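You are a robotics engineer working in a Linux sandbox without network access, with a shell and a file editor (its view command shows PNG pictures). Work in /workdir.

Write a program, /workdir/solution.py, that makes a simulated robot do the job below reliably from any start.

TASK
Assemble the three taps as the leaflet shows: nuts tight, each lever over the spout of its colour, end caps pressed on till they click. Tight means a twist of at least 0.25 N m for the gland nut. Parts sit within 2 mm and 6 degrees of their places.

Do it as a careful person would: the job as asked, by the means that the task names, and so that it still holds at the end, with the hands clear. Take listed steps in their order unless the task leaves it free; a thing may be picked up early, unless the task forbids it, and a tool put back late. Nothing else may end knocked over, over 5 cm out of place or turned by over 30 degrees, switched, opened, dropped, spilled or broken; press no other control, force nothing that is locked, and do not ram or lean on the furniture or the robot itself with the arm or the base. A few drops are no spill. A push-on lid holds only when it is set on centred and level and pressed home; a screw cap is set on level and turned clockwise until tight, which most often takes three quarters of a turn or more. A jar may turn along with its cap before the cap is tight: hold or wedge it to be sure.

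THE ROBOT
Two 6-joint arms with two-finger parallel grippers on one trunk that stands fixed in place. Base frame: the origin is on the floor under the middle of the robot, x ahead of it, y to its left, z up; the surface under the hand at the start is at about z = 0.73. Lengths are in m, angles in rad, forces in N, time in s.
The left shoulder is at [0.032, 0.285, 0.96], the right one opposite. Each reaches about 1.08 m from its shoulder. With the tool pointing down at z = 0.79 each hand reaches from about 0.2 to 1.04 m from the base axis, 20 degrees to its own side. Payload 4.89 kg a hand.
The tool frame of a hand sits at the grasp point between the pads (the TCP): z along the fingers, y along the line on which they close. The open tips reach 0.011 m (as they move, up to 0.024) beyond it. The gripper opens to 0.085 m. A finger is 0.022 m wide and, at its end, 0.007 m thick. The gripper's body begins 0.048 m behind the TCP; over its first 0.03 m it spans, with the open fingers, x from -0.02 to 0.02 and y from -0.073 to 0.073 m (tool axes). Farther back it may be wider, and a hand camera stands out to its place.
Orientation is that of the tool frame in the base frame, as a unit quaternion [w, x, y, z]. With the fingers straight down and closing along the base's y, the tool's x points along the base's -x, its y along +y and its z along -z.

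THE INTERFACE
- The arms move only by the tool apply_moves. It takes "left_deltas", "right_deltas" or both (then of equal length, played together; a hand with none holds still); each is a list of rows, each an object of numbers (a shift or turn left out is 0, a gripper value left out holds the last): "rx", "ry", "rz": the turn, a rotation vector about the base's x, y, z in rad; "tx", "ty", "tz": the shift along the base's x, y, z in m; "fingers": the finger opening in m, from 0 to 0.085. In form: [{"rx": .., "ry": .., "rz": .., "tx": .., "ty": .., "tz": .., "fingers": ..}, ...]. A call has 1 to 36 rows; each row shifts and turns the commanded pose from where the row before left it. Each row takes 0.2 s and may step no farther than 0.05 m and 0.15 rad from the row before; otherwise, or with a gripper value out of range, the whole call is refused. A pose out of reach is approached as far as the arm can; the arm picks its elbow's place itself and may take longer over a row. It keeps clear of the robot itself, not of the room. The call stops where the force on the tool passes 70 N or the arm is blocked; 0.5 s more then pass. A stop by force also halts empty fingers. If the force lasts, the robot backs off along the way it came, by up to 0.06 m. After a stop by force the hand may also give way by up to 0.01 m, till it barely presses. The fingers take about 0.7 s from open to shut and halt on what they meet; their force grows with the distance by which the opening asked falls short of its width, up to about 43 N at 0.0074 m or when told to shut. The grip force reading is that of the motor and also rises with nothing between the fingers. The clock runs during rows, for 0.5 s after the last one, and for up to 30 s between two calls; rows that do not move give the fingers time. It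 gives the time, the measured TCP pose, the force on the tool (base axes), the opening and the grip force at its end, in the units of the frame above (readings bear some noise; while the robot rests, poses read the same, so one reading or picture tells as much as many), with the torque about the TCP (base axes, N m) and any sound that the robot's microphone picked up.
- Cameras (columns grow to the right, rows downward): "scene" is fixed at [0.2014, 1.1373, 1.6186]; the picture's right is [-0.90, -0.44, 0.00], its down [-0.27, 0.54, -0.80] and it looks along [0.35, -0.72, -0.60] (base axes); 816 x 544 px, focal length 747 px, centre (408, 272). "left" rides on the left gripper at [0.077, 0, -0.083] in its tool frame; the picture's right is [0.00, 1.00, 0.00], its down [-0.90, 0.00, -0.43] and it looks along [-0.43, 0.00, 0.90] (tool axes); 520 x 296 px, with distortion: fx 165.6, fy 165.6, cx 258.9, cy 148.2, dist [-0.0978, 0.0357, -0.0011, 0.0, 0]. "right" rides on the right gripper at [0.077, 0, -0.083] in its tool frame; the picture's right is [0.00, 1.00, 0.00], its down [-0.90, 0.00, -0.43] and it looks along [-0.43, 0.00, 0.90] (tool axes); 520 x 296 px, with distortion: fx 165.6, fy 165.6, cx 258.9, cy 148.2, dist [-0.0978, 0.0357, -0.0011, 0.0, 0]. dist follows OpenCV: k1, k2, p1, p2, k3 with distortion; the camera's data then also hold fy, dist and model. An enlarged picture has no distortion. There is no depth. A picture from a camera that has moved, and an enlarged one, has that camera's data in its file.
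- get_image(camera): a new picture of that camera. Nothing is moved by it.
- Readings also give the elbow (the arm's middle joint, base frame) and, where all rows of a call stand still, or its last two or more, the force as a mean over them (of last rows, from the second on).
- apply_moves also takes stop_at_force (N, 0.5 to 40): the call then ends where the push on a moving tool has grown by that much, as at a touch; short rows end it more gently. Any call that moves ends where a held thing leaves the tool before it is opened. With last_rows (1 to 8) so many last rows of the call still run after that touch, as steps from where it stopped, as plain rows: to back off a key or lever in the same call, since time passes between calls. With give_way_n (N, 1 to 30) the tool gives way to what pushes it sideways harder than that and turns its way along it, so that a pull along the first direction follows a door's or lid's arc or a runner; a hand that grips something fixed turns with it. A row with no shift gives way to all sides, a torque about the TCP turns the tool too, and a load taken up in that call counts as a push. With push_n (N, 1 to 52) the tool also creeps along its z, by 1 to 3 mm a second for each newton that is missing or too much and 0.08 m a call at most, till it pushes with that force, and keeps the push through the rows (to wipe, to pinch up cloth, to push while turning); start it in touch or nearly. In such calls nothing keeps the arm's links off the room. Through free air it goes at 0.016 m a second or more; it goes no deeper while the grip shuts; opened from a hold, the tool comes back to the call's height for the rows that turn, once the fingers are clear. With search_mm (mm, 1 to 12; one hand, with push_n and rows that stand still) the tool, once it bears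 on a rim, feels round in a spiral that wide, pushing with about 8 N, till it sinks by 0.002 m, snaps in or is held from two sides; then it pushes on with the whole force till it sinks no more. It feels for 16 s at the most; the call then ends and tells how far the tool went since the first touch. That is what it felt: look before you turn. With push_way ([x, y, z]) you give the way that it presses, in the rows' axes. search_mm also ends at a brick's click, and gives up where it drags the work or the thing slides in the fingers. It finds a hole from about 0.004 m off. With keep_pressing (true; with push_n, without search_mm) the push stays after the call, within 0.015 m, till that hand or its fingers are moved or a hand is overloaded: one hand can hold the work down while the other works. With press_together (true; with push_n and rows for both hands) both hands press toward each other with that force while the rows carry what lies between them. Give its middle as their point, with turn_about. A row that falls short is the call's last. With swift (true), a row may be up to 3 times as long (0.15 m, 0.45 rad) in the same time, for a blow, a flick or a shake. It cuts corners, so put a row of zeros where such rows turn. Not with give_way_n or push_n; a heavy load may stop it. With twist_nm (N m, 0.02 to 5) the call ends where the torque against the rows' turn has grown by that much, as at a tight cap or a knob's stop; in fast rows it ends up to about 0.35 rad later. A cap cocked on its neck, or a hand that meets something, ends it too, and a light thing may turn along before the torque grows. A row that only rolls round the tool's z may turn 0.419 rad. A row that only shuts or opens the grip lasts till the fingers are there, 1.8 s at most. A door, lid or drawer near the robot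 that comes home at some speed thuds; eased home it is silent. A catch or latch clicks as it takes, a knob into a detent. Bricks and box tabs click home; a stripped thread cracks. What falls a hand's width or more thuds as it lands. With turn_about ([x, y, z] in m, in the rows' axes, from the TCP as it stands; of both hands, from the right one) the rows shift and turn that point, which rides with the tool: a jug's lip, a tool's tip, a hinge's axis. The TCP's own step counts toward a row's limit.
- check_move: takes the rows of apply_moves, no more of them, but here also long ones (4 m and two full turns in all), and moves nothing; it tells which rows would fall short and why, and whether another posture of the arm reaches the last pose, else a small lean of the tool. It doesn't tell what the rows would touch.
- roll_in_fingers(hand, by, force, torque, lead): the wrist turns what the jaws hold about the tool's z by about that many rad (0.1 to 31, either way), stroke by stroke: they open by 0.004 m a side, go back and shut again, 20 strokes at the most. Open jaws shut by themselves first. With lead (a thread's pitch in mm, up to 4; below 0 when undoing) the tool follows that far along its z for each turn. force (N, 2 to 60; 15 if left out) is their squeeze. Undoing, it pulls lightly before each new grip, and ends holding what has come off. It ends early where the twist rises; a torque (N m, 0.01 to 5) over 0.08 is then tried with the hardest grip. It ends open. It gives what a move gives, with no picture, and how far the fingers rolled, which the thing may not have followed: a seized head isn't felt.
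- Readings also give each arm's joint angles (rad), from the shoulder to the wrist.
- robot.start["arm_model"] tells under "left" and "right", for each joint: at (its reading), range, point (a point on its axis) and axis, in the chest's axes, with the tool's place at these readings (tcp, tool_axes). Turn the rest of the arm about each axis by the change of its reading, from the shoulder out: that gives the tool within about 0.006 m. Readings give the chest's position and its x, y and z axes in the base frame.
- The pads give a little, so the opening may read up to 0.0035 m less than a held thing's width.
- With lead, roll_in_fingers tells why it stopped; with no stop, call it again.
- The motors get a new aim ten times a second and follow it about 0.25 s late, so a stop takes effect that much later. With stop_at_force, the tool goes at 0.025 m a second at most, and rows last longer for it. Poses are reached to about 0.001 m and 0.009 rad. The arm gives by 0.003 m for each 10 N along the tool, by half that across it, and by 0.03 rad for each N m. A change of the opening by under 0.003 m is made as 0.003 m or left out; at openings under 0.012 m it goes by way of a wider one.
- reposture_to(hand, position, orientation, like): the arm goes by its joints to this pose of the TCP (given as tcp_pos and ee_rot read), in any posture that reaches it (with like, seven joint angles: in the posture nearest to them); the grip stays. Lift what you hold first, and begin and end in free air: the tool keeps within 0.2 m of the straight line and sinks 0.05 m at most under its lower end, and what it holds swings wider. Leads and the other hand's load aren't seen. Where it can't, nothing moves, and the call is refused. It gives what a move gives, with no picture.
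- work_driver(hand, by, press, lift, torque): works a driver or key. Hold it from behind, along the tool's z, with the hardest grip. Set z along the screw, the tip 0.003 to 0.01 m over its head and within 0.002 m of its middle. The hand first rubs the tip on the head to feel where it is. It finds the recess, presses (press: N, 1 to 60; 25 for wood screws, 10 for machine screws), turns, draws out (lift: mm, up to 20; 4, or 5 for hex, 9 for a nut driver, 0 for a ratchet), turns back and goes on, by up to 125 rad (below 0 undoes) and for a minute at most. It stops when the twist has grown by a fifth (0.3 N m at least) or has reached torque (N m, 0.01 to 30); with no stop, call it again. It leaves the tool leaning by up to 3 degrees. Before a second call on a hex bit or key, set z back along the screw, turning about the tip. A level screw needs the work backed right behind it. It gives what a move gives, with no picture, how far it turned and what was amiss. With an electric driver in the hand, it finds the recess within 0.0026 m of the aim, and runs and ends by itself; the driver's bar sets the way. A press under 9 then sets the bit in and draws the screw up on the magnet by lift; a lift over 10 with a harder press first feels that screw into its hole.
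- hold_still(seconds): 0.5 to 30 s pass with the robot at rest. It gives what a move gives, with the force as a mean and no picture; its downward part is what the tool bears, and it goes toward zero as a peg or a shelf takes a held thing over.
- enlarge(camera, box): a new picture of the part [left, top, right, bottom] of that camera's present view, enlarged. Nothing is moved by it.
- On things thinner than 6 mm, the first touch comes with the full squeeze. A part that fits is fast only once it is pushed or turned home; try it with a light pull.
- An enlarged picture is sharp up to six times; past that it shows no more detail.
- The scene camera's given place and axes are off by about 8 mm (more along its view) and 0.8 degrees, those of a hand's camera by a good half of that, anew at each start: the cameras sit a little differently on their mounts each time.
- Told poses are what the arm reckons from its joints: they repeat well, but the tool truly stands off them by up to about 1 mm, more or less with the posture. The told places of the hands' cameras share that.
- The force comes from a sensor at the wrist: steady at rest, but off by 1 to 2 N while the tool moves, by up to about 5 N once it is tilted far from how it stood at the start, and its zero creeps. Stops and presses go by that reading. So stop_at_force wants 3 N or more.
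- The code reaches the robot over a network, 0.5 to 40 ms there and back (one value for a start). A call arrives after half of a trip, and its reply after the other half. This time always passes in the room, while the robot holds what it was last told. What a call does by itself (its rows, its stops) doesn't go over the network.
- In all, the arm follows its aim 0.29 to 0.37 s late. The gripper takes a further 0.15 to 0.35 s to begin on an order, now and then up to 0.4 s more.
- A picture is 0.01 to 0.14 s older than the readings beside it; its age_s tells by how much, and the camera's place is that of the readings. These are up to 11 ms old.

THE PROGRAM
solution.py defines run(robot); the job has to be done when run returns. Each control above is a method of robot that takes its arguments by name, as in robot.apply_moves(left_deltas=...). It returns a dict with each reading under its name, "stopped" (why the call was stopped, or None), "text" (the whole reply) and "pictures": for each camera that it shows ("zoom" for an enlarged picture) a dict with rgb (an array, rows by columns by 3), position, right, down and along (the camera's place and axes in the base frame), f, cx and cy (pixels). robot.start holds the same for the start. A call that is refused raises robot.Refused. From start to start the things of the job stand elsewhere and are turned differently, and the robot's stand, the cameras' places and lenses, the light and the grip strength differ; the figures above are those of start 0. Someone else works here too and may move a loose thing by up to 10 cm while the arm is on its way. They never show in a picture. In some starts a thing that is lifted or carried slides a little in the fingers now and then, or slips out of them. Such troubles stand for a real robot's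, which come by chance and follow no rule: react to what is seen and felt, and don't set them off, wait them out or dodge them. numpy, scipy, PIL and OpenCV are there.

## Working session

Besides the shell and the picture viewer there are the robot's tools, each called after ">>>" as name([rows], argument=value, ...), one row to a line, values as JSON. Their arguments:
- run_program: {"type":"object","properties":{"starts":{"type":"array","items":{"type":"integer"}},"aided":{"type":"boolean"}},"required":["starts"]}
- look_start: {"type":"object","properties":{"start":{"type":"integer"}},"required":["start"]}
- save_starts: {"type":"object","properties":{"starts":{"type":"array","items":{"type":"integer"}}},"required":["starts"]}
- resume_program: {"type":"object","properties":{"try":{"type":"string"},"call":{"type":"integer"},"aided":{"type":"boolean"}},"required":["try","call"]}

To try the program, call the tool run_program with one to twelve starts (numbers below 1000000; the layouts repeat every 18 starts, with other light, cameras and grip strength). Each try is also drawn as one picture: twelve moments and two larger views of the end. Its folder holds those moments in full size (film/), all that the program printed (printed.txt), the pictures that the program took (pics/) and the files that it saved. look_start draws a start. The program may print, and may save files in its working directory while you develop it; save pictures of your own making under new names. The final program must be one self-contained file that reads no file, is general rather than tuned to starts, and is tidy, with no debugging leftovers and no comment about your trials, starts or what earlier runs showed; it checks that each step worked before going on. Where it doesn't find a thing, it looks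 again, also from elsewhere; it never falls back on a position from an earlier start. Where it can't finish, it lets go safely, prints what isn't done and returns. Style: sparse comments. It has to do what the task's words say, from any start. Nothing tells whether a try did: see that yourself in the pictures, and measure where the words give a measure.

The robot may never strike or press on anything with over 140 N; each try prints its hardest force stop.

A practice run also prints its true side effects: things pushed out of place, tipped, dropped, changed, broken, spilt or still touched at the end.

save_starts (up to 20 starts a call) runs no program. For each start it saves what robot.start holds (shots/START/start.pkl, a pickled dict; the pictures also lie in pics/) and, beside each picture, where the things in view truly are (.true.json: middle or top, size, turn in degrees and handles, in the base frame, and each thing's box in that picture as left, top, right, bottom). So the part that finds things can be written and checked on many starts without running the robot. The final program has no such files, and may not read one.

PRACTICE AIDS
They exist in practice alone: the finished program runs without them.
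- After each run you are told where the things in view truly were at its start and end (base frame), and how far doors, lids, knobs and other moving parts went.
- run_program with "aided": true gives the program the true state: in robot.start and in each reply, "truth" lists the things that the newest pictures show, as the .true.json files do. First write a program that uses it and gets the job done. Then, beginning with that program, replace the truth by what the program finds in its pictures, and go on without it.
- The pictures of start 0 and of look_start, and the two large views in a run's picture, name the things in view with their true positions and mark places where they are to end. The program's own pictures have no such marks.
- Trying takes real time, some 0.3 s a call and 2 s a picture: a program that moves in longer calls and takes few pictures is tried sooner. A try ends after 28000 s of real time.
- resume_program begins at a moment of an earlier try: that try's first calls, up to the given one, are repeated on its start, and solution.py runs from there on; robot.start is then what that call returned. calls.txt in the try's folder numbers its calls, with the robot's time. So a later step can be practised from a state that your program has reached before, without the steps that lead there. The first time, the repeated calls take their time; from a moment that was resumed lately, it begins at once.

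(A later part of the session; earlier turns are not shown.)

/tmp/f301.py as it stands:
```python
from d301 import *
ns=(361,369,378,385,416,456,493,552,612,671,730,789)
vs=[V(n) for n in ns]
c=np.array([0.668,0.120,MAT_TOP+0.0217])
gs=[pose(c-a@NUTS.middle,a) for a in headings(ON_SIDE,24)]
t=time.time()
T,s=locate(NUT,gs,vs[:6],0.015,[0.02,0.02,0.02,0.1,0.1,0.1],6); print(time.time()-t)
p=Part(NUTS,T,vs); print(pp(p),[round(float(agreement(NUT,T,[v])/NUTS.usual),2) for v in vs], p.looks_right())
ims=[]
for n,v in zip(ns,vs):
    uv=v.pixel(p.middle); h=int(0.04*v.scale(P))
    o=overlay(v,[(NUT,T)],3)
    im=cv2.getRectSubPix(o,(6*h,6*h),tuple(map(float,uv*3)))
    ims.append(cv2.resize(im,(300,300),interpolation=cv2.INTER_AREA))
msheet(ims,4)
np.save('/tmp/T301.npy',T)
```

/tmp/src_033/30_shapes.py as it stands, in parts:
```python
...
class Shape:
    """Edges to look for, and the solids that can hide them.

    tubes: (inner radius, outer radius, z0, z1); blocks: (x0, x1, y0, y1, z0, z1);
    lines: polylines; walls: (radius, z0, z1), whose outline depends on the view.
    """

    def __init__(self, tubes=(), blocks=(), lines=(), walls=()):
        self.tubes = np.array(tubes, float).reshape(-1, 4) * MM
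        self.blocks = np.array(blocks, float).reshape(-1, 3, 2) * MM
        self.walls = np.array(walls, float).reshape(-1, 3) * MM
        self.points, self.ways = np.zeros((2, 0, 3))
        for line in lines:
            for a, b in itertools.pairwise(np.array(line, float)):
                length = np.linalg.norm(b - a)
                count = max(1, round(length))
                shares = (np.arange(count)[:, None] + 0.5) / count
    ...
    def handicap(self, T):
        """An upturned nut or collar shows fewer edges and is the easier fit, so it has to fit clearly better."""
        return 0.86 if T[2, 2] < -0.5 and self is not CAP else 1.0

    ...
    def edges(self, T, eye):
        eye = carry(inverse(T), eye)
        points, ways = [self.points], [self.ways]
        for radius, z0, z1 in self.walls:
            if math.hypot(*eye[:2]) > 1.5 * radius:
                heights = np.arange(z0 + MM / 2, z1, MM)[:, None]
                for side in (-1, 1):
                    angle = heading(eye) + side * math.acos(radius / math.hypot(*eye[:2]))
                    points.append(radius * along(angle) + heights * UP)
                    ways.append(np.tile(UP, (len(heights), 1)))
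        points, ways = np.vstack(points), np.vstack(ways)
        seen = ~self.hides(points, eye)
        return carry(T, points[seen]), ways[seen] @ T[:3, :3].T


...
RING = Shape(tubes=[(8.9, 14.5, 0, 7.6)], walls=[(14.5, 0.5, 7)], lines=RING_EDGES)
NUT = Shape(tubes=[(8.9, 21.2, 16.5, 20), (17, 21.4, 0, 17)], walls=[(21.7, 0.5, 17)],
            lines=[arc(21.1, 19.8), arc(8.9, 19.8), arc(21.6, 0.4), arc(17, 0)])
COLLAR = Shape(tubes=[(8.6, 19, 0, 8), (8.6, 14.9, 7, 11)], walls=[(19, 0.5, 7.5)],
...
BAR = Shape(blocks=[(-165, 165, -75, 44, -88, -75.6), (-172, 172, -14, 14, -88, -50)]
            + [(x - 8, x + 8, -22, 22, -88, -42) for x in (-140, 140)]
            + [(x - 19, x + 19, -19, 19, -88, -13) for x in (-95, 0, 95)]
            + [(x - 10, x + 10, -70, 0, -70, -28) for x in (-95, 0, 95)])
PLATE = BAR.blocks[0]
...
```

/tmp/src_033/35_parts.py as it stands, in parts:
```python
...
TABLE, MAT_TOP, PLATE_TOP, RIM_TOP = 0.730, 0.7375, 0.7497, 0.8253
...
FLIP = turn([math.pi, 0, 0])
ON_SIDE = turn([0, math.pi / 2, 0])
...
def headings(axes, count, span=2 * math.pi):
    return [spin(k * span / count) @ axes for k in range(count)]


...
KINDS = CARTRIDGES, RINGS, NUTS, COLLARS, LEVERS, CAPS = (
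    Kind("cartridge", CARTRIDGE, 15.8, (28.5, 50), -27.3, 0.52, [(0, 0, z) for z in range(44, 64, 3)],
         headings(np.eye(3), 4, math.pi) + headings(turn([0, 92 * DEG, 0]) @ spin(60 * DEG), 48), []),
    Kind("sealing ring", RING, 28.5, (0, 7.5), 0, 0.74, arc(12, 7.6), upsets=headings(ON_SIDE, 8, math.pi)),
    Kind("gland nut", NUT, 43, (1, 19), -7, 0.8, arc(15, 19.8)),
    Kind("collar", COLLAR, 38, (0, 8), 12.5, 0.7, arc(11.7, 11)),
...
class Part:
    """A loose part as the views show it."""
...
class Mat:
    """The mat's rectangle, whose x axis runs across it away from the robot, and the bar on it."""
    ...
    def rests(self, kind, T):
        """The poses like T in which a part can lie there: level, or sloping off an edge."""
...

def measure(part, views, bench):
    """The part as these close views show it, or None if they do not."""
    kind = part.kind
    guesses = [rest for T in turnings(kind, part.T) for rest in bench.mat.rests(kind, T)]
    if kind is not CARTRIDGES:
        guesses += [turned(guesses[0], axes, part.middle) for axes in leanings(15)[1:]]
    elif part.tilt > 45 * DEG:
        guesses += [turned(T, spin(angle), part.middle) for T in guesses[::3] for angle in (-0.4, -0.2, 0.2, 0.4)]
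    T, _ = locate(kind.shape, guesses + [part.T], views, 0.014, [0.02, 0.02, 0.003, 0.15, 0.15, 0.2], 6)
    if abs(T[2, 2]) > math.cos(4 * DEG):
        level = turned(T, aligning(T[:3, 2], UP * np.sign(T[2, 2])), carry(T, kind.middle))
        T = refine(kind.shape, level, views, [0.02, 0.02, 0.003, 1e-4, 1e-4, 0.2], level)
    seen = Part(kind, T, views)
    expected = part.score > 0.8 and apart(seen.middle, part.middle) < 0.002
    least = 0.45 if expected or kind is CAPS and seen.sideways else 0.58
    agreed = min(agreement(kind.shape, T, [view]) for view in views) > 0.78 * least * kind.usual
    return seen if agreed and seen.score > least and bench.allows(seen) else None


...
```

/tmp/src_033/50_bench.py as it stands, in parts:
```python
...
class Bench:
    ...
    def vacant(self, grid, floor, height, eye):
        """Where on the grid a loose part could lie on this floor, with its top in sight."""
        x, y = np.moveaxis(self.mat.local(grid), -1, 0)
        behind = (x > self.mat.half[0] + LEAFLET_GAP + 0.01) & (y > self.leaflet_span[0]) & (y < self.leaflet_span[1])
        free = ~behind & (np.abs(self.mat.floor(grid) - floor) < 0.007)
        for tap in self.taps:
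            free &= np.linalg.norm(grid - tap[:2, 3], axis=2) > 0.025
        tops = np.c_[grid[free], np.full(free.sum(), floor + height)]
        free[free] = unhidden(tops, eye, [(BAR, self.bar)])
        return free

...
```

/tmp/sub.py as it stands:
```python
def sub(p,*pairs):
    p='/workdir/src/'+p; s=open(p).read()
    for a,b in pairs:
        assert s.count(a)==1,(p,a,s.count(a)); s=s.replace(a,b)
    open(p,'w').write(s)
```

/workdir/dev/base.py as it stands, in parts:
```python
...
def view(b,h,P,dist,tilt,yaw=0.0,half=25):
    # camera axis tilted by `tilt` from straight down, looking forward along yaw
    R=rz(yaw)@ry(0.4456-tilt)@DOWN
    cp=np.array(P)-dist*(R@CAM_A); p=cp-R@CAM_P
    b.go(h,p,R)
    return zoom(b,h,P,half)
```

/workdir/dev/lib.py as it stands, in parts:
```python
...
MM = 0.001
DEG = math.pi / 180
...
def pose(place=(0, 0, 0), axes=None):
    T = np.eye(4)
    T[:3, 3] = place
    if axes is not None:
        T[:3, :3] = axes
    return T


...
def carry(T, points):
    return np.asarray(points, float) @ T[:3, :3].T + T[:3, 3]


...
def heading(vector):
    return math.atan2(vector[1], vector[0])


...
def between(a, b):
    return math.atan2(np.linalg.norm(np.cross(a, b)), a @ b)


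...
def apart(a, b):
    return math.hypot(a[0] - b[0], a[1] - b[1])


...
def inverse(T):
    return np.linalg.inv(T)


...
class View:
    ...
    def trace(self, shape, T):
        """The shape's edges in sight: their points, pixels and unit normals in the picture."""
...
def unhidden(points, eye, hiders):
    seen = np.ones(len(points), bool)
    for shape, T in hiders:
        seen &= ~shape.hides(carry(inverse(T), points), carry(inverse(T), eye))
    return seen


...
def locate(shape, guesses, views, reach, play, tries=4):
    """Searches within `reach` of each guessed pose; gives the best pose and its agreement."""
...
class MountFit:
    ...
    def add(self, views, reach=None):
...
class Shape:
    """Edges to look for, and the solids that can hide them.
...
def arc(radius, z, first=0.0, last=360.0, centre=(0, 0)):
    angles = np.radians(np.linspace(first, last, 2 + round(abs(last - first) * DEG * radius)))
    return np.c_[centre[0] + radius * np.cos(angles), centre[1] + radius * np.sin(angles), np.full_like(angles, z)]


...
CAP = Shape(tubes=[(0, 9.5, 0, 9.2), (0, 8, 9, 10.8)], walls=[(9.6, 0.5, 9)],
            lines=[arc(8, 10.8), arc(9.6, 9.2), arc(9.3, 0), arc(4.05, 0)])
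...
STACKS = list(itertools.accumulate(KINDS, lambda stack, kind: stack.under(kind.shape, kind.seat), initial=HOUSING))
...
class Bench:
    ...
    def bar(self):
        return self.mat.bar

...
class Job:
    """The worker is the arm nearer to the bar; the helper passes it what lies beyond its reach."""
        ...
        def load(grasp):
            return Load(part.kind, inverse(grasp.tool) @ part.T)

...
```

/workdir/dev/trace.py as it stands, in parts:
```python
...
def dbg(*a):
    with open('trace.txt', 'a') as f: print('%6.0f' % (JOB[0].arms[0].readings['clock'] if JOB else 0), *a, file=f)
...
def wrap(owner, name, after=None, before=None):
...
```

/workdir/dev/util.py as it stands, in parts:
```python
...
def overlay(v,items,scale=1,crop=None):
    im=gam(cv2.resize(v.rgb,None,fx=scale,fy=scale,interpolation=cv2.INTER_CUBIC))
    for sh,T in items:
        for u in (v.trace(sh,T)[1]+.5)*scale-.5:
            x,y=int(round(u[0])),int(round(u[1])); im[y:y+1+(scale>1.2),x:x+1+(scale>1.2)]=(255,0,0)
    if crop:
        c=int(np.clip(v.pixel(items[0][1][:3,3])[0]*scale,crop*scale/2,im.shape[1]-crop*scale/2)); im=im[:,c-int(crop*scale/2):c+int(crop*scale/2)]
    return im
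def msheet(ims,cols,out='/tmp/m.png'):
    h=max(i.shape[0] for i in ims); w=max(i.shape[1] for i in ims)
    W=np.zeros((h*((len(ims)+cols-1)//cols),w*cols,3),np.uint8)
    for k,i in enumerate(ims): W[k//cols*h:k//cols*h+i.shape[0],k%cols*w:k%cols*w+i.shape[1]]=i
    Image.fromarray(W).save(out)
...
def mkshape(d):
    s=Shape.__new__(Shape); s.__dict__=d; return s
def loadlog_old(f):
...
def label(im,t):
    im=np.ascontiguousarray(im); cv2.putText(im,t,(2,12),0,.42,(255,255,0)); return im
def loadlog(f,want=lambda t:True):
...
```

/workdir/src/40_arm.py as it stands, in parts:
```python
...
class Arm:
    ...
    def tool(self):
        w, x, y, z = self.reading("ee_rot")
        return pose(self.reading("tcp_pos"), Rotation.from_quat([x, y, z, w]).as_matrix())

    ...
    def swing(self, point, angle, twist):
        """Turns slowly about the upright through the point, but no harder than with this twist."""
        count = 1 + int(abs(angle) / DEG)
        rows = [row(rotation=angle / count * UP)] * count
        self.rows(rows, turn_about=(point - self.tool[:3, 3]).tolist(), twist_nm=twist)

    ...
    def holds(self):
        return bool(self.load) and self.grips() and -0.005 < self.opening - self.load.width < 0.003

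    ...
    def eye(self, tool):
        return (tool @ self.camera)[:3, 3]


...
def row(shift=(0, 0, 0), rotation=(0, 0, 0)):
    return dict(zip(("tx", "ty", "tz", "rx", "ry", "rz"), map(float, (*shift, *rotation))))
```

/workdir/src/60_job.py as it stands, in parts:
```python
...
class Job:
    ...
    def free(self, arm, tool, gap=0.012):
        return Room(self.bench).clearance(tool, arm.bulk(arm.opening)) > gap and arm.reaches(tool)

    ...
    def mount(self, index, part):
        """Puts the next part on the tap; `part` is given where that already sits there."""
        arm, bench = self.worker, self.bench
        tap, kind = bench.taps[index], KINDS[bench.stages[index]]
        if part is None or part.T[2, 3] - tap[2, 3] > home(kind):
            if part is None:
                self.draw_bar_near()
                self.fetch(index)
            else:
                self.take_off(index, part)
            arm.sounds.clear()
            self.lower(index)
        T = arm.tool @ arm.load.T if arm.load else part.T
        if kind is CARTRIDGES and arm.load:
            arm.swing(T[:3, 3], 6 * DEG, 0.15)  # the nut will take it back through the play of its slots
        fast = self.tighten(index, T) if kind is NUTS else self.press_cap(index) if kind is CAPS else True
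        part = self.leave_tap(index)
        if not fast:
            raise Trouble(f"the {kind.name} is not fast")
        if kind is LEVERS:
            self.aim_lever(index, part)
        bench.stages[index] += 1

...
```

```bash
cd /workdir; cp -r src /tmp/src_043; cat dev/meas.py; ls runs | sed 's/_start.*//' | sort | uniq -c | tail -22; for r in runs/0{2,3,4}*; do n=$(grep -c "FAIL" $r/trace.txt 2>/dev/null); m=$(grep "measured.*FAIL" $r/trace.txt 2>/dev/null | wc -l); [ "$m" != "0" ] && echo -n "$(basename $r):$m "; done; df -h /workdir | tail -1
```

```text
import json,glob,sys
import numpy as np, cv2
from PIL import Image
from scipy.spatial.transform import Rotation as Rot
from scipy.optimize import least_squares
def load(f):
    d=json.load(open(f[:-4]+'.json')); d['rgb']=np.array(Image.open(f).convert('RGB')); d['file']=f; return d
class V:
    def __init__(s,d):
        s.d=d; s.p0=np.array(d['position']); s.R0=Rot.from_matrix(np.array([d['right'],d['down'],d['along']]).T).as_matrix()
        s.im=cv2.GaussianBlur(d['rgb'].astype(np.float32),(0,0),0.8); s.set(np.zeros(6))
    def set(s,m):
        s.p=s.p0+s.R0@m[:3]; s.R=s.R0@Rot.from_rotvec(m[3:]).as_matrix()
    def proj(s,P):
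        q=(P-s.p)@s.R; return q[...,:2]/q[...,2:]*s.d['f']+[s.d['cx']-.5,s.d['cy']-.5]
    def plane(s,uv,z):
        uv=np.atleast_2d(uv); d=np.c_[(uv-[s.d['cx']-.5,s.d['cy']-.5])/s.d['f'],np.ones(len(uv))]@s.R.T
        return s.p+d*((z-s.p[2])/d[:,2])[:,None]
    def samp(s,uv):
        uv=uv.astype(np.float32); return cv2.remap(s.im,uv[...,0],uv[...,1],cv2.INTER_LINEAR,borderMode=cv2.BORDER_REPLICATE)
    def prof(s,P,T,w):
        uv=s.proj(P); t=s.proj(P+1e-4*T)-uv; t/=np.linalg.norm(t,axis=1)[:,None]; n=t[:,::-1]*[1,-1]
        o=np.arange(-w-1,w+2)
        a=sum(s.samp(uv[:,None]+o[None,:,None]*n[:,None]+k*t[:,None]) for k in (-2,0,2))/3
        return uv,n,np.linalg.norm(a[:,2:]-a[:,:-2],axis=2)/2
def circ(c,r,n=90):
    a=np.arange(n)*2*np.pi/n
    return np.array(c)+r*np.c_[np.cos(a),np.sin(a),0*a], np.c_[-np.sin(a),np.cos(a),0*a]
def overlay(v,pts,scale=2):
    im=cv2.resize(v.d['rgb'],None,fx=scale,fy=scale,interpolation=cv2.INTER_CUBIC); im=(255*(im/255.)**0.7).astype(np.uint8)
    for u in (v.proj(pts)+.5)*scale-.5: cv2.circle(im,(int(round(u[0])),int(round(u[1]))),0 if scale<2 else 1,(255,0,0),-1)
    return im
def sheet(ims,cols,out='/tmp/m.png'):
    h=max(i.shape[0] for i in ims); w=max(i.shape[1] for i in ims)
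    W=np.zeros((h*((len(ims)+cols-1)//cols),w*cols,3),np.uint8)
    for k,i in enumerate(ims): W[k//cols*h:k//cols*h+i.shape[0],k%cols*w:k%cols*w+i.shape[1]]=i
    Image.fromarray(W).save(out)
def shift_search(v,P,T,rad):
    uv=v.proj(P); t=v.proj(P+1e-4*T)-uv; t/=np.linalg.norm(t,axis=1)[:,None]; n=t[:,::-1]*[1,-1]
    im=cv2.GaussianBlur(v.im,(0,0),1.0); pad=rad+300
    gx=np.pad(cv2.Sobel(im,-1,1,0)/8,((pad,pad),(pad,pad),(0,0))); gy=np.pad(cv2.Sobel(im,-1,0,1)/8,((pad,pad),(pad,pad),(0,0)))
    S=0
    for (u,w),(a,b) in zip(np.round(uv).astype(int)+pad,n):
        sl=np.s_[w-rad:w+rad+1,u-rad:u+rad+1]
        g=np.linalg.norm(a*gx[sl]+b*gy[sl],axis=2); h=np.linalg.norm(b*gx[sl]-a*gy[sl],axis=2)
        S=S+np.tanh(np.maximum(g-2*h,0)/6)
    j=np.unravel_index(S.argmax(),S.shape); return np.array([j[1]-rad,j[0]-rad]),S.max()/len(P)
def refine(vs,model,x,ws=(5,3,3,2,2),prior=None,show=False):
    x=np.array(x,float)
    for w in ws:
        obs=[]
        for k,v in enumerate(vs):
            P,T=model(x,k,v); uv,n,g=v.prof(P,T,w); j=g.argmax(1); ok=(j>0)&(j<2*w)&(g.max(1)>1.5)
            jj=np.clip(j,1,2*w-1); i=np.arange(len(j)); a,b,c=g[i,jj-1],g[i,jj],g[i,jj+1]
            d=jj-w+0.5*(a-c)/np.minimum(a-2*b+c,-1e-6)
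            obs.append((uv+d[:,None]*n,n,ok))
        def res(y):
            r=[((v.proj(model(y,k,v)[0])-q)*n).sum(1)[ok] for k,(v,(q,n,ok)) in enumerate(zip(vs,obs))]
            return np.concatenate(r+([prior(y)] if prior else []))
        o=least_squares(res,x,loss='cauchy',f_scale=0.5,x_scale='jac',diff_step=None); x=o.x
    print('median |res|',np.median(abs(o.fun)))
    return x
      2 022
     11 023
      1 024
     12 025
     12 026
     12 027
      1 028
      1 029
      1 030
      1 031
     12 032
     12 033
      1 034
      1 035
      1 036
      1 037
      1 038
      1 039
      1 040
      1 041
      1 042
     12 043
020_start134:2 022_start155:1 023_start154:2 025_start166:1 025_start167:1 025_start168:1 025_start170:2 025_start171:2 026_start198:4 026_start202:1 026_start204:1 026_start206:4 026_start209:2 027_start216:2 027_start219:4 027_start230:1 027_start233:1 028_start219:5 029_start219:3 032_start240:1 032_start242:1 032_start245:1 032_start251:1 032_start257:1 033_start287:1 043_start303:12 043_start308:1 043_start311:1 /dev/vda        252G   13G   69G  16% /
```

```bash
cd /workdir; cat > /tmp/ed1.py <<'EOF'
import sys; sys.path.insert(0,'/tmp')
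from sub import sub
sub('30_shapes.py',
('''    lines: polylines; walls: (radius, z0, z1), whose outline depends on the view.
    """

    def __init__(self, tubes=(), blocks=(), lines=(), walls=()):
''','''    lines: polylines; walls: (radius, z0, z1), whose outline depends on the view;
    ribs: how many lines its knurl shows when it lies on its side.
    """

    def __init__(self, tubes=(), blocks=(), lines=(), walls=(), ribs=0):
        self.ribs = ribs
'''),
('''                for side in (-1, 1):
                    angle = heading(eye) + side * math.acos''','''                for side in np.linspace(-1, 1, 2 + self.ribs * (abs(T[2, 2]) < 0.5)):
                    angle = heading(eye) + side * math.acos'''),
('''walls=[(21.7, 0.5, 17)],
''','''walls=[(21.7, 0.5, 17)], ribs=7,
'''))
sub('50_bench.py',
('''        free[free] = unhidden(tops, eye, [(BAR, self.bar)])
''','''        stacks = [(STACKS[stage], tap) for stage, tap in zip(self.stages, self.taps)]
        free[free] = unhidden(tops, eye, [(BAR, self.bar), *stacks])
'''))
sub('60_job.py',('arm.swing(T[:3, 3], 6 * DEG, 0.15)','arm.swing(T[:3, 3], 4.5 * DEG, 0.15)'))
EOF
python3 /tmp/ed1.py; dev/build.sh dev/trace.py; sed -i 's/s.__dict__=d; return s/s.__dict__={"ribs":0,**d}; return s/' dev/util.py; cd /tmp; python3 f301.py; python3 d301.py
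```

```text
1.3473782539367676
gland nut [662.83 117.67 759.3 ] tilt91 yaw58 s0.65 w0.37 sh1.72 [0.61, 0.68, 0.67, 0.74, 0.61, 0.74, 0.61, 0.6, 0.67, 0.56, 0.63, 0.64] True
361 eye [ 617.12  243.99 1060.5 ] allowed True marked True
   peak gland nut [658.67 118.07 757.09] tilt90 yaw-113 s0.28 w0.16 sh1.82 True
   peak gland nut [661.47 139.07 757.09] tilt90 yaw90 s0.14 w0.29 sh0.47 False
   peak gland nut [665.67 104.07 745.4 ] tilt180 yaw-90 s0.20 w0.34 sh0.95 True
369 eye [ 681.75  138.64 1060.41] allowed True marked True
   peak gland nut [662.96 117.38 757.09] tilt90 yaw-113 s0.42 w0.19 sh1.92 True
   peak gland nut [648.96 124.38 757.09] tilt90 yaw68 s0.32 w0.43 sh0.68 True
378 eye [ 711.12  222.84 1060.8 ] allowed True marked True
   peak gland nut [664.54 114.2  757.09] tilt90 yaw-113 s0.43 w0.36 sh1.45 True
   peak gland nut [649.14 119.8  757.09] tilt90 yaw68 s0.16 w0.33 sh1.05 True
   peak gland nut [670.14 133.8  757.09] tilt90 yaw68 s0.11 w0.33 sh0.53 True
   spot gland nut [663.2  117.46 758.62] tilt89 yaw61 s0.67 w0.25 sh1.61
385 eye [ 709.62  321.85 1060.59] allowed True marked True
   peak gland nut [657.51 116.05 757.09] tilt90 yaw-135 s0.43 w0.36 sh1.32 True
   peak gland nut [667.31 134.25 757.09] tilt90 yaw68 s0.15 w0.39 sh0.62 True
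   peak gland nut [658.91 100.65 745.4 ] tilt180 yaw-90 s0.21 w0.38 sh0.56 True
   spot gland nut [662.37 116.69 758.15] tilt87 yaw50 s0.66 w0.37 sh1.30
416 eye [ 605.46  120.45 1060.4 ] allowed True marked True
   peak gland nut [660.76 118.39 757.09] tilt90 yaw68 s0.40 w0.33 sh2.04 True
   peak gland nut [646.76 125.39 757.09] tilt90 yaw68 s0.19 w0.36 sh0.60 True
456 eye [ 720.34  323.2  1060.  ] allowed True marked True
   peak gland nut [658.29 116.04 757.09] tilt90 yaw-135 s0.45 w0.37 sh1.30 True
   peak gland nut [666.69 134.24 757.09] tilt90 yaw68 s0.12 w0.40 sh0.54 True
   peak gland nut [656.89 100.64 745.4 ] tilt180 yaw-90 s0.20 w0.39 sh0.54 True
   spot gland nut [662.55 117.02 758.12] tilt86 yaw49 s0.65 w0.36 sh1.28
```

```bash
cd /workdir; grep -E "measured (gland nut|collar|sealing ring|lever|end cap) .*tilt(6|7|8|9|10|11)[0-9] " runs/0[234]*/trace.txt | cut -c6-190; echo; grep -E "measured .*tilt1[2-8][0-9] " runs/0[234]*/trace.txt | cut -c6-170 | awk '{print $4,$5}' | sort | uniq -c | sort -rn | head -5
```

```text
020_start134/trace.txt:  1412   measured end cap [ 634.7 -184.6  747.1] tilt85 yaw162 s0.87 w-0.06 sh0.79 [0.79, 0.77] moved 8.2 FAIL
020_start134/trace.txt:  1454   measured end cap [ 581.  -157.9  759.9] tilt79 yaw-1 s0.07 w-0.05 sh1.23 [0.03, 0.1] moved 23.2 FAIL
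021_start134/trace.txt:  1415   measured end cap [ 632.  -185.4  747.4] tilt86 yaw32 s0.86 w-0.05 sh0.68 [0.79, 0.76] moved 5.6 
023_start152/trace.txt:  1355   measured end cap [ 623.1 -195.1  747.3] tilt91 yaw8 s0.79 w-0.07 sh0.77 [0.75, 0.67] moved 7.0 
025_start170/trace.txt:  1675   measured end cap [ 839.3 -101.8  747.6] tilt86 yaw-120 s0.68 w-0.14 sh1.02 [0.67, 0.54] moved 9.0 
025_start170/trace.txt:  1796   measured end cap [ 628.8 -198.   747.5] tilt85 yaw162 s0.78 w-0.09 sh0.81 [0.75, 0.65] moved 6.0 
025_start170/trace.txt:  1883   measured end cap [ 628.3 -137.8  748.2] tilt86 yaw135 s0.74 w-0.10 sh0.96 [0.69, 0.65] moved 5.9 
026_start198/trace.txt:  1698   measured end cap [609.9  82.8 748.1] tilt91 yaw58 s0.53 w0.04 sh1.36 [0.48, 0.47] moved 8.5 FAIL
026_start198/trace.txt:  1724   measured end cap [609.8  82.9 747.7] tilt91 yaw58 s0.55 w0.05 sh1.32 [0.48, 0.5] moved 10.9 FAIL
026_start198/trace.txt:  1855   measured end cap [289.9  -8.9 770.1] tilt99 yaw129 s0.20 w-0.16 sh1.05 [0.03, 0.36] moved 11.6 FAIL
026_start198/trace.txt:  2021   measured end cap [609.9  82.9 747.6] tilt91 yaw58 s0.59 w0.05 sh1.34 [0.54, 0.51] moved 9.4 
026_start202/trace.txt:  1257   measured collar [750.3 200.5 767.7] tilt97 yaw-179 s0.80 w0.07 sh0.93 [0.53, 0.59] moved 21.6 
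026_start206/trace.txt:  1742   measured end cap [ 623.  -196.4  747.4] tilt85 yaw66 s0.80 w-0.06 sh0.73 [0.75, 0.69] moved 4.9 
027_start216/trace.txt:  1611   measured end cap [ 605.1 -267.8  747.5] tilt91 yaw-46 s0.69 w0.00 sh1.55 [0.63, 0.61] moved 10.9 
027_start219/trace.txt:  1496   measured collar [620.5 650.2 752.6] tilt97 yaw90 s0.11 w0.04 sh1.06 [0.06, 0.1] moved 11.7 FAIL
027_start219/trace.txt:  1597   measured collar [683.9 119.1 770.1] tilt85 yaw114 s0.37 w0.07 sh0.59 [0.15, 0.38] moved 17.0 FAIL
027_start224/trace.txt:  1317   measured end cap [ 627.6 -194.4  748. ] tilt86 yaw102 s0.72 w-0.08 sh0.76 [0.71, 0.59] moved 4.9 
028_start219/trace.txt:  1760   measured collar [664.7 229.2 777.2] tilt92 yaw0 s0.17 w0.01 sh1.03 [0.14, 0.1] moved 15.5 FAIL
028_start219/trace.txt:  2002   measured collar [541.7 318.4 710.3] tilt111 yaw-180 s0.46 w-0.19 sh0.61 [0.19, 0.46] moved 20.7 FAIL
029_start219/trace.txt:  1600   measured collar [582.1  76.5 755.5] tilt89 yaw30 s1.07 w-0.08 sh0.66 [0.75, 0.75] moved 4.1 
029_start219/trace.txt:  2106   measured end cap [599.1 -42.1 746.8] tilt85 yaw162 s0.79 w-0.06 sh0.80 [0.72, 0.7] moved 6.0 
029_start219/trace.txt:  2125   measured end cap [600.1 -40.9 747.8] tilt87 yaw171 s0.76 w-0.17 sh0.73 [0.63, 0.74] moved 1.6 
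032_start242/trace.txt:  1365   measured end cap [ 625.4 -197.1  747.9] tilt86 yaw64 s0.81 w-0.07 sh0.75 [0.76, 0.69] moved 4.7 
032_start251/trace.txt:  1646   measured end cap [639.1  -6.1 747.7] tilt86 yaw56 s0.85 w-0.03 sh0.80 [0.77, 0.76] moved 5.4 FAIL
032_start251/trace.txt:  1767   measured end cap [639.7  -6.8 748.1] tilt88 yaw109 s0.77 w0.03 sh2.75 [0.67, 0.72] moved 8.8 
043_start309/trace.txt:  1538   measured end cap [619.7 -58.9 747.5] tilt86 yaw62 s0.83 w-0.07 sh0.85 [0.74, 0.76] moved 6.0 

     24 end cap
      2 collar [657.1
      1 collar [699.2
      1 collar [698.9
      1 collar [698.6
```

```bash
cd /workdir; cat > /tmp/ed2.py <<'EOF'
import sys; sys.path.insert(0,'/tmp')
from sub import sub
sub('30_shapes.py',
('''        """An upturned nut or collar shows fewer edges and is the easier fit, so it has to fit clearly better."""
        return 0.86 if''','''        """An upturned nut or collar shows fewer edges and is the easier fit; a knurl on its side blurs the edges."""
        if self.ribs and abs(T[2, 2]) < 0.5:
            return 1.25
        return 0.86 if'''))
sub('35_parts.py',
('''def measure(part, views, bench):
    """The part as these close views show it, or None if they do not."""
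    kind = part.kind
''','''def lyings(kind, point, mat):
    """All the ways for a fallen part to lie at this point."""
    ways = kind.rests + kind.upsets if kind.keyed else [np.eye(3), FLIP] + headings(ON_SIDE, 24)
    return [T for axes in ways for T in mat.rests(kind, pose(point - axes @ kind.middle, axes))[:1]]


def measure(part, views, bench):
    """The part as these close views show it, or None if they do not."""
    kind, play = part.kind, [0.02, 0.02, 0.003, 0.15, 0.15, 0.2]
'''),
('''    T, _ = locate(kind.shape, guesses + [part.T], views, 0.014, [0.02, 0.02, 0.003, 0.15, 0.15, 0.2], 6)
''','''    T, score = locate(kind.shape, guesses + [part.T], views, 0.014, play, 6)
    if kind in bench.fallen and score < 0.85 * kind.usual:
        other, other_score = locate(kind.shape, lyings(kind, part.middle, bench.mat), views, 0.022, play, 8)
        T = other if other_score > score + 0.03 else T
'''))
EOF
python3 /tmp/ed2.py; dev/build.sh dev/trace.py
cat > dev/remeasure.py <<'EOF'
"""re-runs measure() on logged close views: remeasure.py 'glob' [all]"""
import sys,re; sys.path.insert(0,'/workdir/dev')
from util import *
num=lambda s:np.array([float(x)*1e-3 for x in s.split()])
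def bench_of(run):
    tr=open(run+'/trace.txt').read()
    m=re.findall(r'mat \[(.*?)\] \[(.*?)\] leaflet \[(.*?)\]',tr)[-1]
    mat = Mat(np.array([[0, 0], [1, 1], [0, 1.]])); mat.T = pose([*num(m[0]), MAT_TOP]); mat.half = num(m[1]) / 2
    b=Bench(mat); b.leaflet_span=tuple(num(m[2])); return b
def pp(p): return '%s %s tilt%.0f yaw%.0f s%.2f' % (p.kind.name, p.middle * 1000, p.tilt / DEG, heading(p.T[:3, 2]) / DEG, p.score)
if __name__=='__main__':
  ims=[]
  for run in sorted(glob.glob('/workdir/runs/'+sys.argv[1])):
    try: b=bench_of(run); log=loadlog(run+'/log.pkl',lambda t:t.startswith('measure'))
    except Exception as e: print(run,e); continue
    b.fallen=set(KINDS)
    for k,(tag,sh,T,vs) in enumerate(log):
        kind=next(K for K in KINDS if K.name in tag)
        b.mat.bar=next(p for h,p in vs[0].hiders if len(h.blocks)>5)
        old=Part(kind,T,vs)
        if old.score>0.85 and 'FAIL' not in tag: continue
        old.score=min(old.score,0.79)
        t=time.time(); new=measure(old,vs,b)
        changed=(new is None)!=('FAIL' in tag) or new is not None and (apart(new.middle,old.middle)>0.002 or between(new.T[:3,2],T[:3,2])>0.3)
        if changed:
            print(len(ims),run[-12:],k,tag,'|',pp(old),'->',new and pp(new),'%.1fs'%(time.time()-t))
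            for v in vs[-1:]:
                im=overlay(v,[(kind.shape,(new or old).T)],1); ims.append(label(cv2.resize(im,(325,185),interpolation=cv2.INTER_AREA),str(len(ims))))
  if ims: msheet(ims,4)
EOF
python3 dev/remeasure.py '0[34]*_start*' 2>&1 | tail -40
```

```text
0 032_start251 29 measure end cap FAIL | end cap [639.06  -6.13 747.71] tilt86 yaw113 s0.79 -> end cap [639.07  -6.17 747.63] tilt86 yaw113 s0.85 0.6s
1 032_start251 30 measure end cap | end cap [740.83 100.61 758.27] tilt180 yaw-172 s0.69 -> None 0.5s
/workdir/runs/034_start284 [Errno 2] No such file or directory: '/workdir/runs/034_start284/trace.txt'
/workdir/runs/036_start284 [Errno 2] No such file or directory: '/workdir/runs/036_start284/trace.txt'
/workdir/runs/037_start284 [Errno 2] No such file or directory: '/workdir/runs/037_start284/trace.txt'
/workdir/runs/038_start284 [Errno 2] No such file or directory: '/workdir/runs/038_start284/trace.txt'
/workdir/runs/039_start284 [Errno 2] No such file or directory: '/workdir/runs/039_start284/trace.txt'
/workdir/runs/041_start284 [Errno 2] No such file or directory: '/workdir/runs/041_start284/trace.txt'
2 043_start303 22 measure end cap FAIL | end cap [445.17  42.66 727.15] tilt16 yaw-25 s0.28 -> end cap [446.61  42.77 739.33] tilt86 yaw148 s0.75 0.7s
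3 043_start303 25 measure end cap FAIL | end cap [447.77  42.38 736.93] tilt18 yaw162 s0.26 -> end cap [446.76  42.72 738.69] tilt86 yaw148 s0.71 0.7s
```

```bash
cd /workdir; grep -n -A8 "measured end cap \[740.8" runs/032_start251/trace.txt | cut -c1-200 | head -14; python3 - <<'EOF'
import sys; sys.path.insert(0,'/workdir/dev')
from remeasure import *
run='/workdir/runs/032_start251'
b=bench_of(run); log=loadlog(run+'/log.pkl',lambda t:t.startswith('measure'))
tag,sh,T,vs=log[30]; b.mat.bar=next(p for h,p in vs[0].hiders if len(h.blocks)>5)
o,s=locate(CAP,lyings(CAPS,carry(T,CAPS.middle),b.mat),vs,0.022,[0.02, 0.02, 0.003, 0.15, 0.15, 0.2],8)
print(pp(Part(CAPS,o,vs)))
msheet([overlay(v,[(CAP,t)],1) for t in (T,o) for v in vs],2)
EOF
```

```text
518:  1694   measured end cap [740.8 100.6 758.3] tilt180 yaw0 s0.69 w0.08 sh1.27 [0.66, 0.58] moved 18.3 
519-  1694   pick right facing 30 pitch 135 open 32 cost 3.20
520-  1712     {'stop_at_force': 5} tcp [727.   91.5 775.5] F [-0.4 -2.3 -1.9] o 32.9 g 0 
521-  1713     {'fingers': 0.0} tcp [726.8  91.9 775.7] F [-1.7  0.5 -1.7] o 21.7 g 32 
522-  1714     {'stop_at_force': 12} z 763.7 F [-0.6 -1.6 -2.4] o 21.3 g 32 ['stopped in row 4 (right hand): touch']
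523-  1716     {'fingers': 0.0324} z 763.8 F [-0.7 -1.6 -2.1] o 32.9 g 0 
524-  1717 TROUBLE Missing('the end cap is caught', array([0.7, 0.1, 0.8])) 
525-  1717 SEARCH [740.8 100.6 758.3] 2
526-  1736 parts: 3 mat [778.7 192.5] [350.8 919. ] leaflet [-190.  280.]
end cap [740.85 100.57 756.89] tilt176 yaw-152 s0.77
```

View /tmp/m.png

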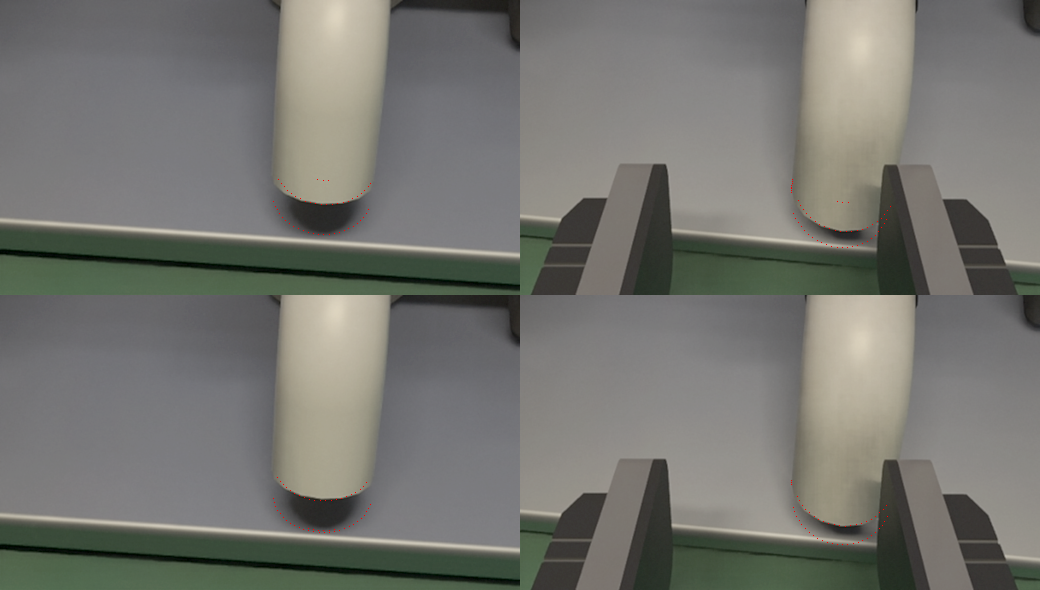

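```bash
cd /workdir; python3 - <<'EOF'
import sys; sys.path.insert(0,'/workdir/dev')
from remeasure import *
run='/workdir/runs/032_start251'
b=bench_of(run); log=loadlog(run+'/log.pkl',lambda t:t.startswith('measure'))
tag,sh,T,vs=log[30]; bar=next(p for h,p in vs[0].hiders if len(h.blocks)>5)
print(carry(inverse(bar),carry(T,CAPS.middle))*1000)
tip=Shape(lines=[arc(10.4,0,180,360)]); tip.least=10
for z in (-70,-66,-62,-58):
    g=bar@pose([-.095,-0.068,z*MM]) if carry(inverse(bar),T[:3,3])[0]<-.05 else bar@pose([.095*(carry(inverse(bar),T[:3,3])[0]>.05),-0.068,z*MM])
    o,s=locate(tip,[g],vs,0.01,[0.02,0.02,0.02,.01,.01,.01]); print(carry(inverse(bar),o[:3,3])*1000,s)
EOF
```

```text
[ 94.79 -65.96 -67.81]
[ 94.23 -70.38 -54.49] 0.6374602
[ 94.21 -70.35 -54.52] 0.6373282
[ 94.57 -62.44 -76.27] 0.0
[ 94.23 -70.16 -54.78] 0.6394269
```

```bash
cd /workdir; cat > /tmp/ed3.py <<'EOF'
import sys; sys.path.insert(0,'/tmp')
from sub import sub
sub('30_shapes.py',
('''            + [(x - 10, x + 10, -70, 0, -70, -28) for x in (-95, 0, 95)])''',
'''            + [(x - 10, x + 10, *span) for x in (-95, 0, 95) for span in ((-70, 0, -70, -28), (-80, -69, -55, -38))])'''))
EOF
python3 /tmp/ed3.py
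cat > dev/drops.py <<'EOF'


# ---- dev: practice drops (opens the fingers while carrying)
import random
ATTEMPTS = 8
RNG = random.Random(); DROP = {'at': None, 'seen': set(), 'carrying': False}
def _plan_drop(s, i, p):
    key = (s.bench.stages[i], i)
    if not DROP['seen']: RNG.seed(int(abs(s.bench.bar[:2, 3]).sum() * 1e6))
    if time.time() - T0 > 4700: raise SystemExit
    chance = (0.3, 0.5, 0.6, 0.5, 0.5, 0.45)[key[0]]
    DROP['at'] = RNG.randint(1, 14) if key not in DROP['seen'] and RNG.random() < chance and time.time() - T0 < 3700 else None
    DROP['seen'].add(key)
wrap(Job, 'mount', before=_plan_drop)
_mount = Job.mount
def _mount2(s, i, p):
    _mount(s, i, p); DROP['at'] = None
Job.mount = _mount2
_follow, _rows = Arm.follow, Arm.rows
def follow_(arm, *a, **k):
    DROP['carrying'] = True
    try: return _follow(arm, *a, **k)
    finally: DROP['carrying'] = False
def rows_(arm, rows, **options):
    if DROP['carrying'] and DROP['at'] and arm.load and arm.holds():
        z = arm.tool[2, 3]
        for k, r in enumerate(rows):
            z += r.get('tz', 0)
            if z > 0.83 and abs(r.get('tx', 0)) + abs(r.get('ty', 0)) + abs(r.get('tz', 0)) > 0.002: DROP['at'] -= 1
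            if DROP['at'] == 0:
                DROP['at'] = None
                rows = [dict(r) for r in rows[:k + 4]]
                rows[k]['fingers'] = arm.load.width + 0.008
                _rows(arm, rows + [row()] * 2); _rows(arm, [{'fingers': 0.0}])
                dbg('DROPPED', arm.load.kind.name, arm.tool[:3, 3] * 1000)
                return 'practice drop'
    return _rows(arm, rows, **options)
Arm.follow, Arm.rows = follow_, rows_
_run = run
def run(robot):
    try: _run(robot)
    except SystemExit: print('out of practice time')
EOF
dev/build.sh dev/trace.py dev/drops.py; cat dev/brief.py; grep -h "left the tool\|slipped\|TROUBLE" runs/043_start30[0-9]/trace.txt | cut -c1-190 | head -12
```

```text
import sys,re,glob
# brief.py RUN [pattern]: the notable lines of each start
pat=sys.argv[2] if len(sys.argv)>2 else r'TROUBLE|FAIL|SEARCH|SURVEY [1-9]|unloaded|FINISH|slid bar|set down|perched|Traceback|Error|left the|thud|crack'
for d in sorted(glob.glob(f'/workdir/runs/{sys.argv[1]}*/trace.txt')):
    print('==',d.split('/')[-2]); cur=''
    for l in open(d):
        if 'MOUNT' in l: cur=' '.join(l.split('real')[0].split()[2:])
        if re.search(pat,l): print(' '.join(l.split())[:190],'<'+cur+'>')
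   746     move z 915.9 F [ 0.2  0.5 -0.3] o 17.5 g 2 ['heard: thud', 'stopped in row 12 (left hand): the held thing left the tool; the commanded pose is now the measured one']
   746 TROUBLE Trouble('the left arm was stopped: stopped in row 12 (left hand): the held thing left the tool; the commanded pose is now the measured one') 
   758 TROUBLE Missing('the gland nut cannot be taken where it lies', array([0.8, 0.2, 0.8])) 
   787 TROUBLE Missing('the gland nut cannot be taken where it lies', array([0.8, 0.2, 0.8])) 
   825 TROUBLE Missing('the gland nut cannot be taken where it lies', array([0.8, 0.2, 0.8])) 
   921 TROUBLE Missing('the gland nut cannot be taken where it lies', array([0.8, 0.2, 0.8])) 
   961 TROUBLE Missing('the gland nut cannot be taken where it lies', array([0.8, 0.3, 0.8])) 
   996 TROUBLE Missing('no further gland nut is to be seen') 
  1084 TROUBLE Missing('no further gland nut is to be seen') 
  1186 TROUBLE Missing('no further gland nut is to be seen') 
  1288 TROUBLE Missing('no further gland nut is to be seen') 
  1390 TROUBLE Missing('no further gland nut is to be seen') 
```

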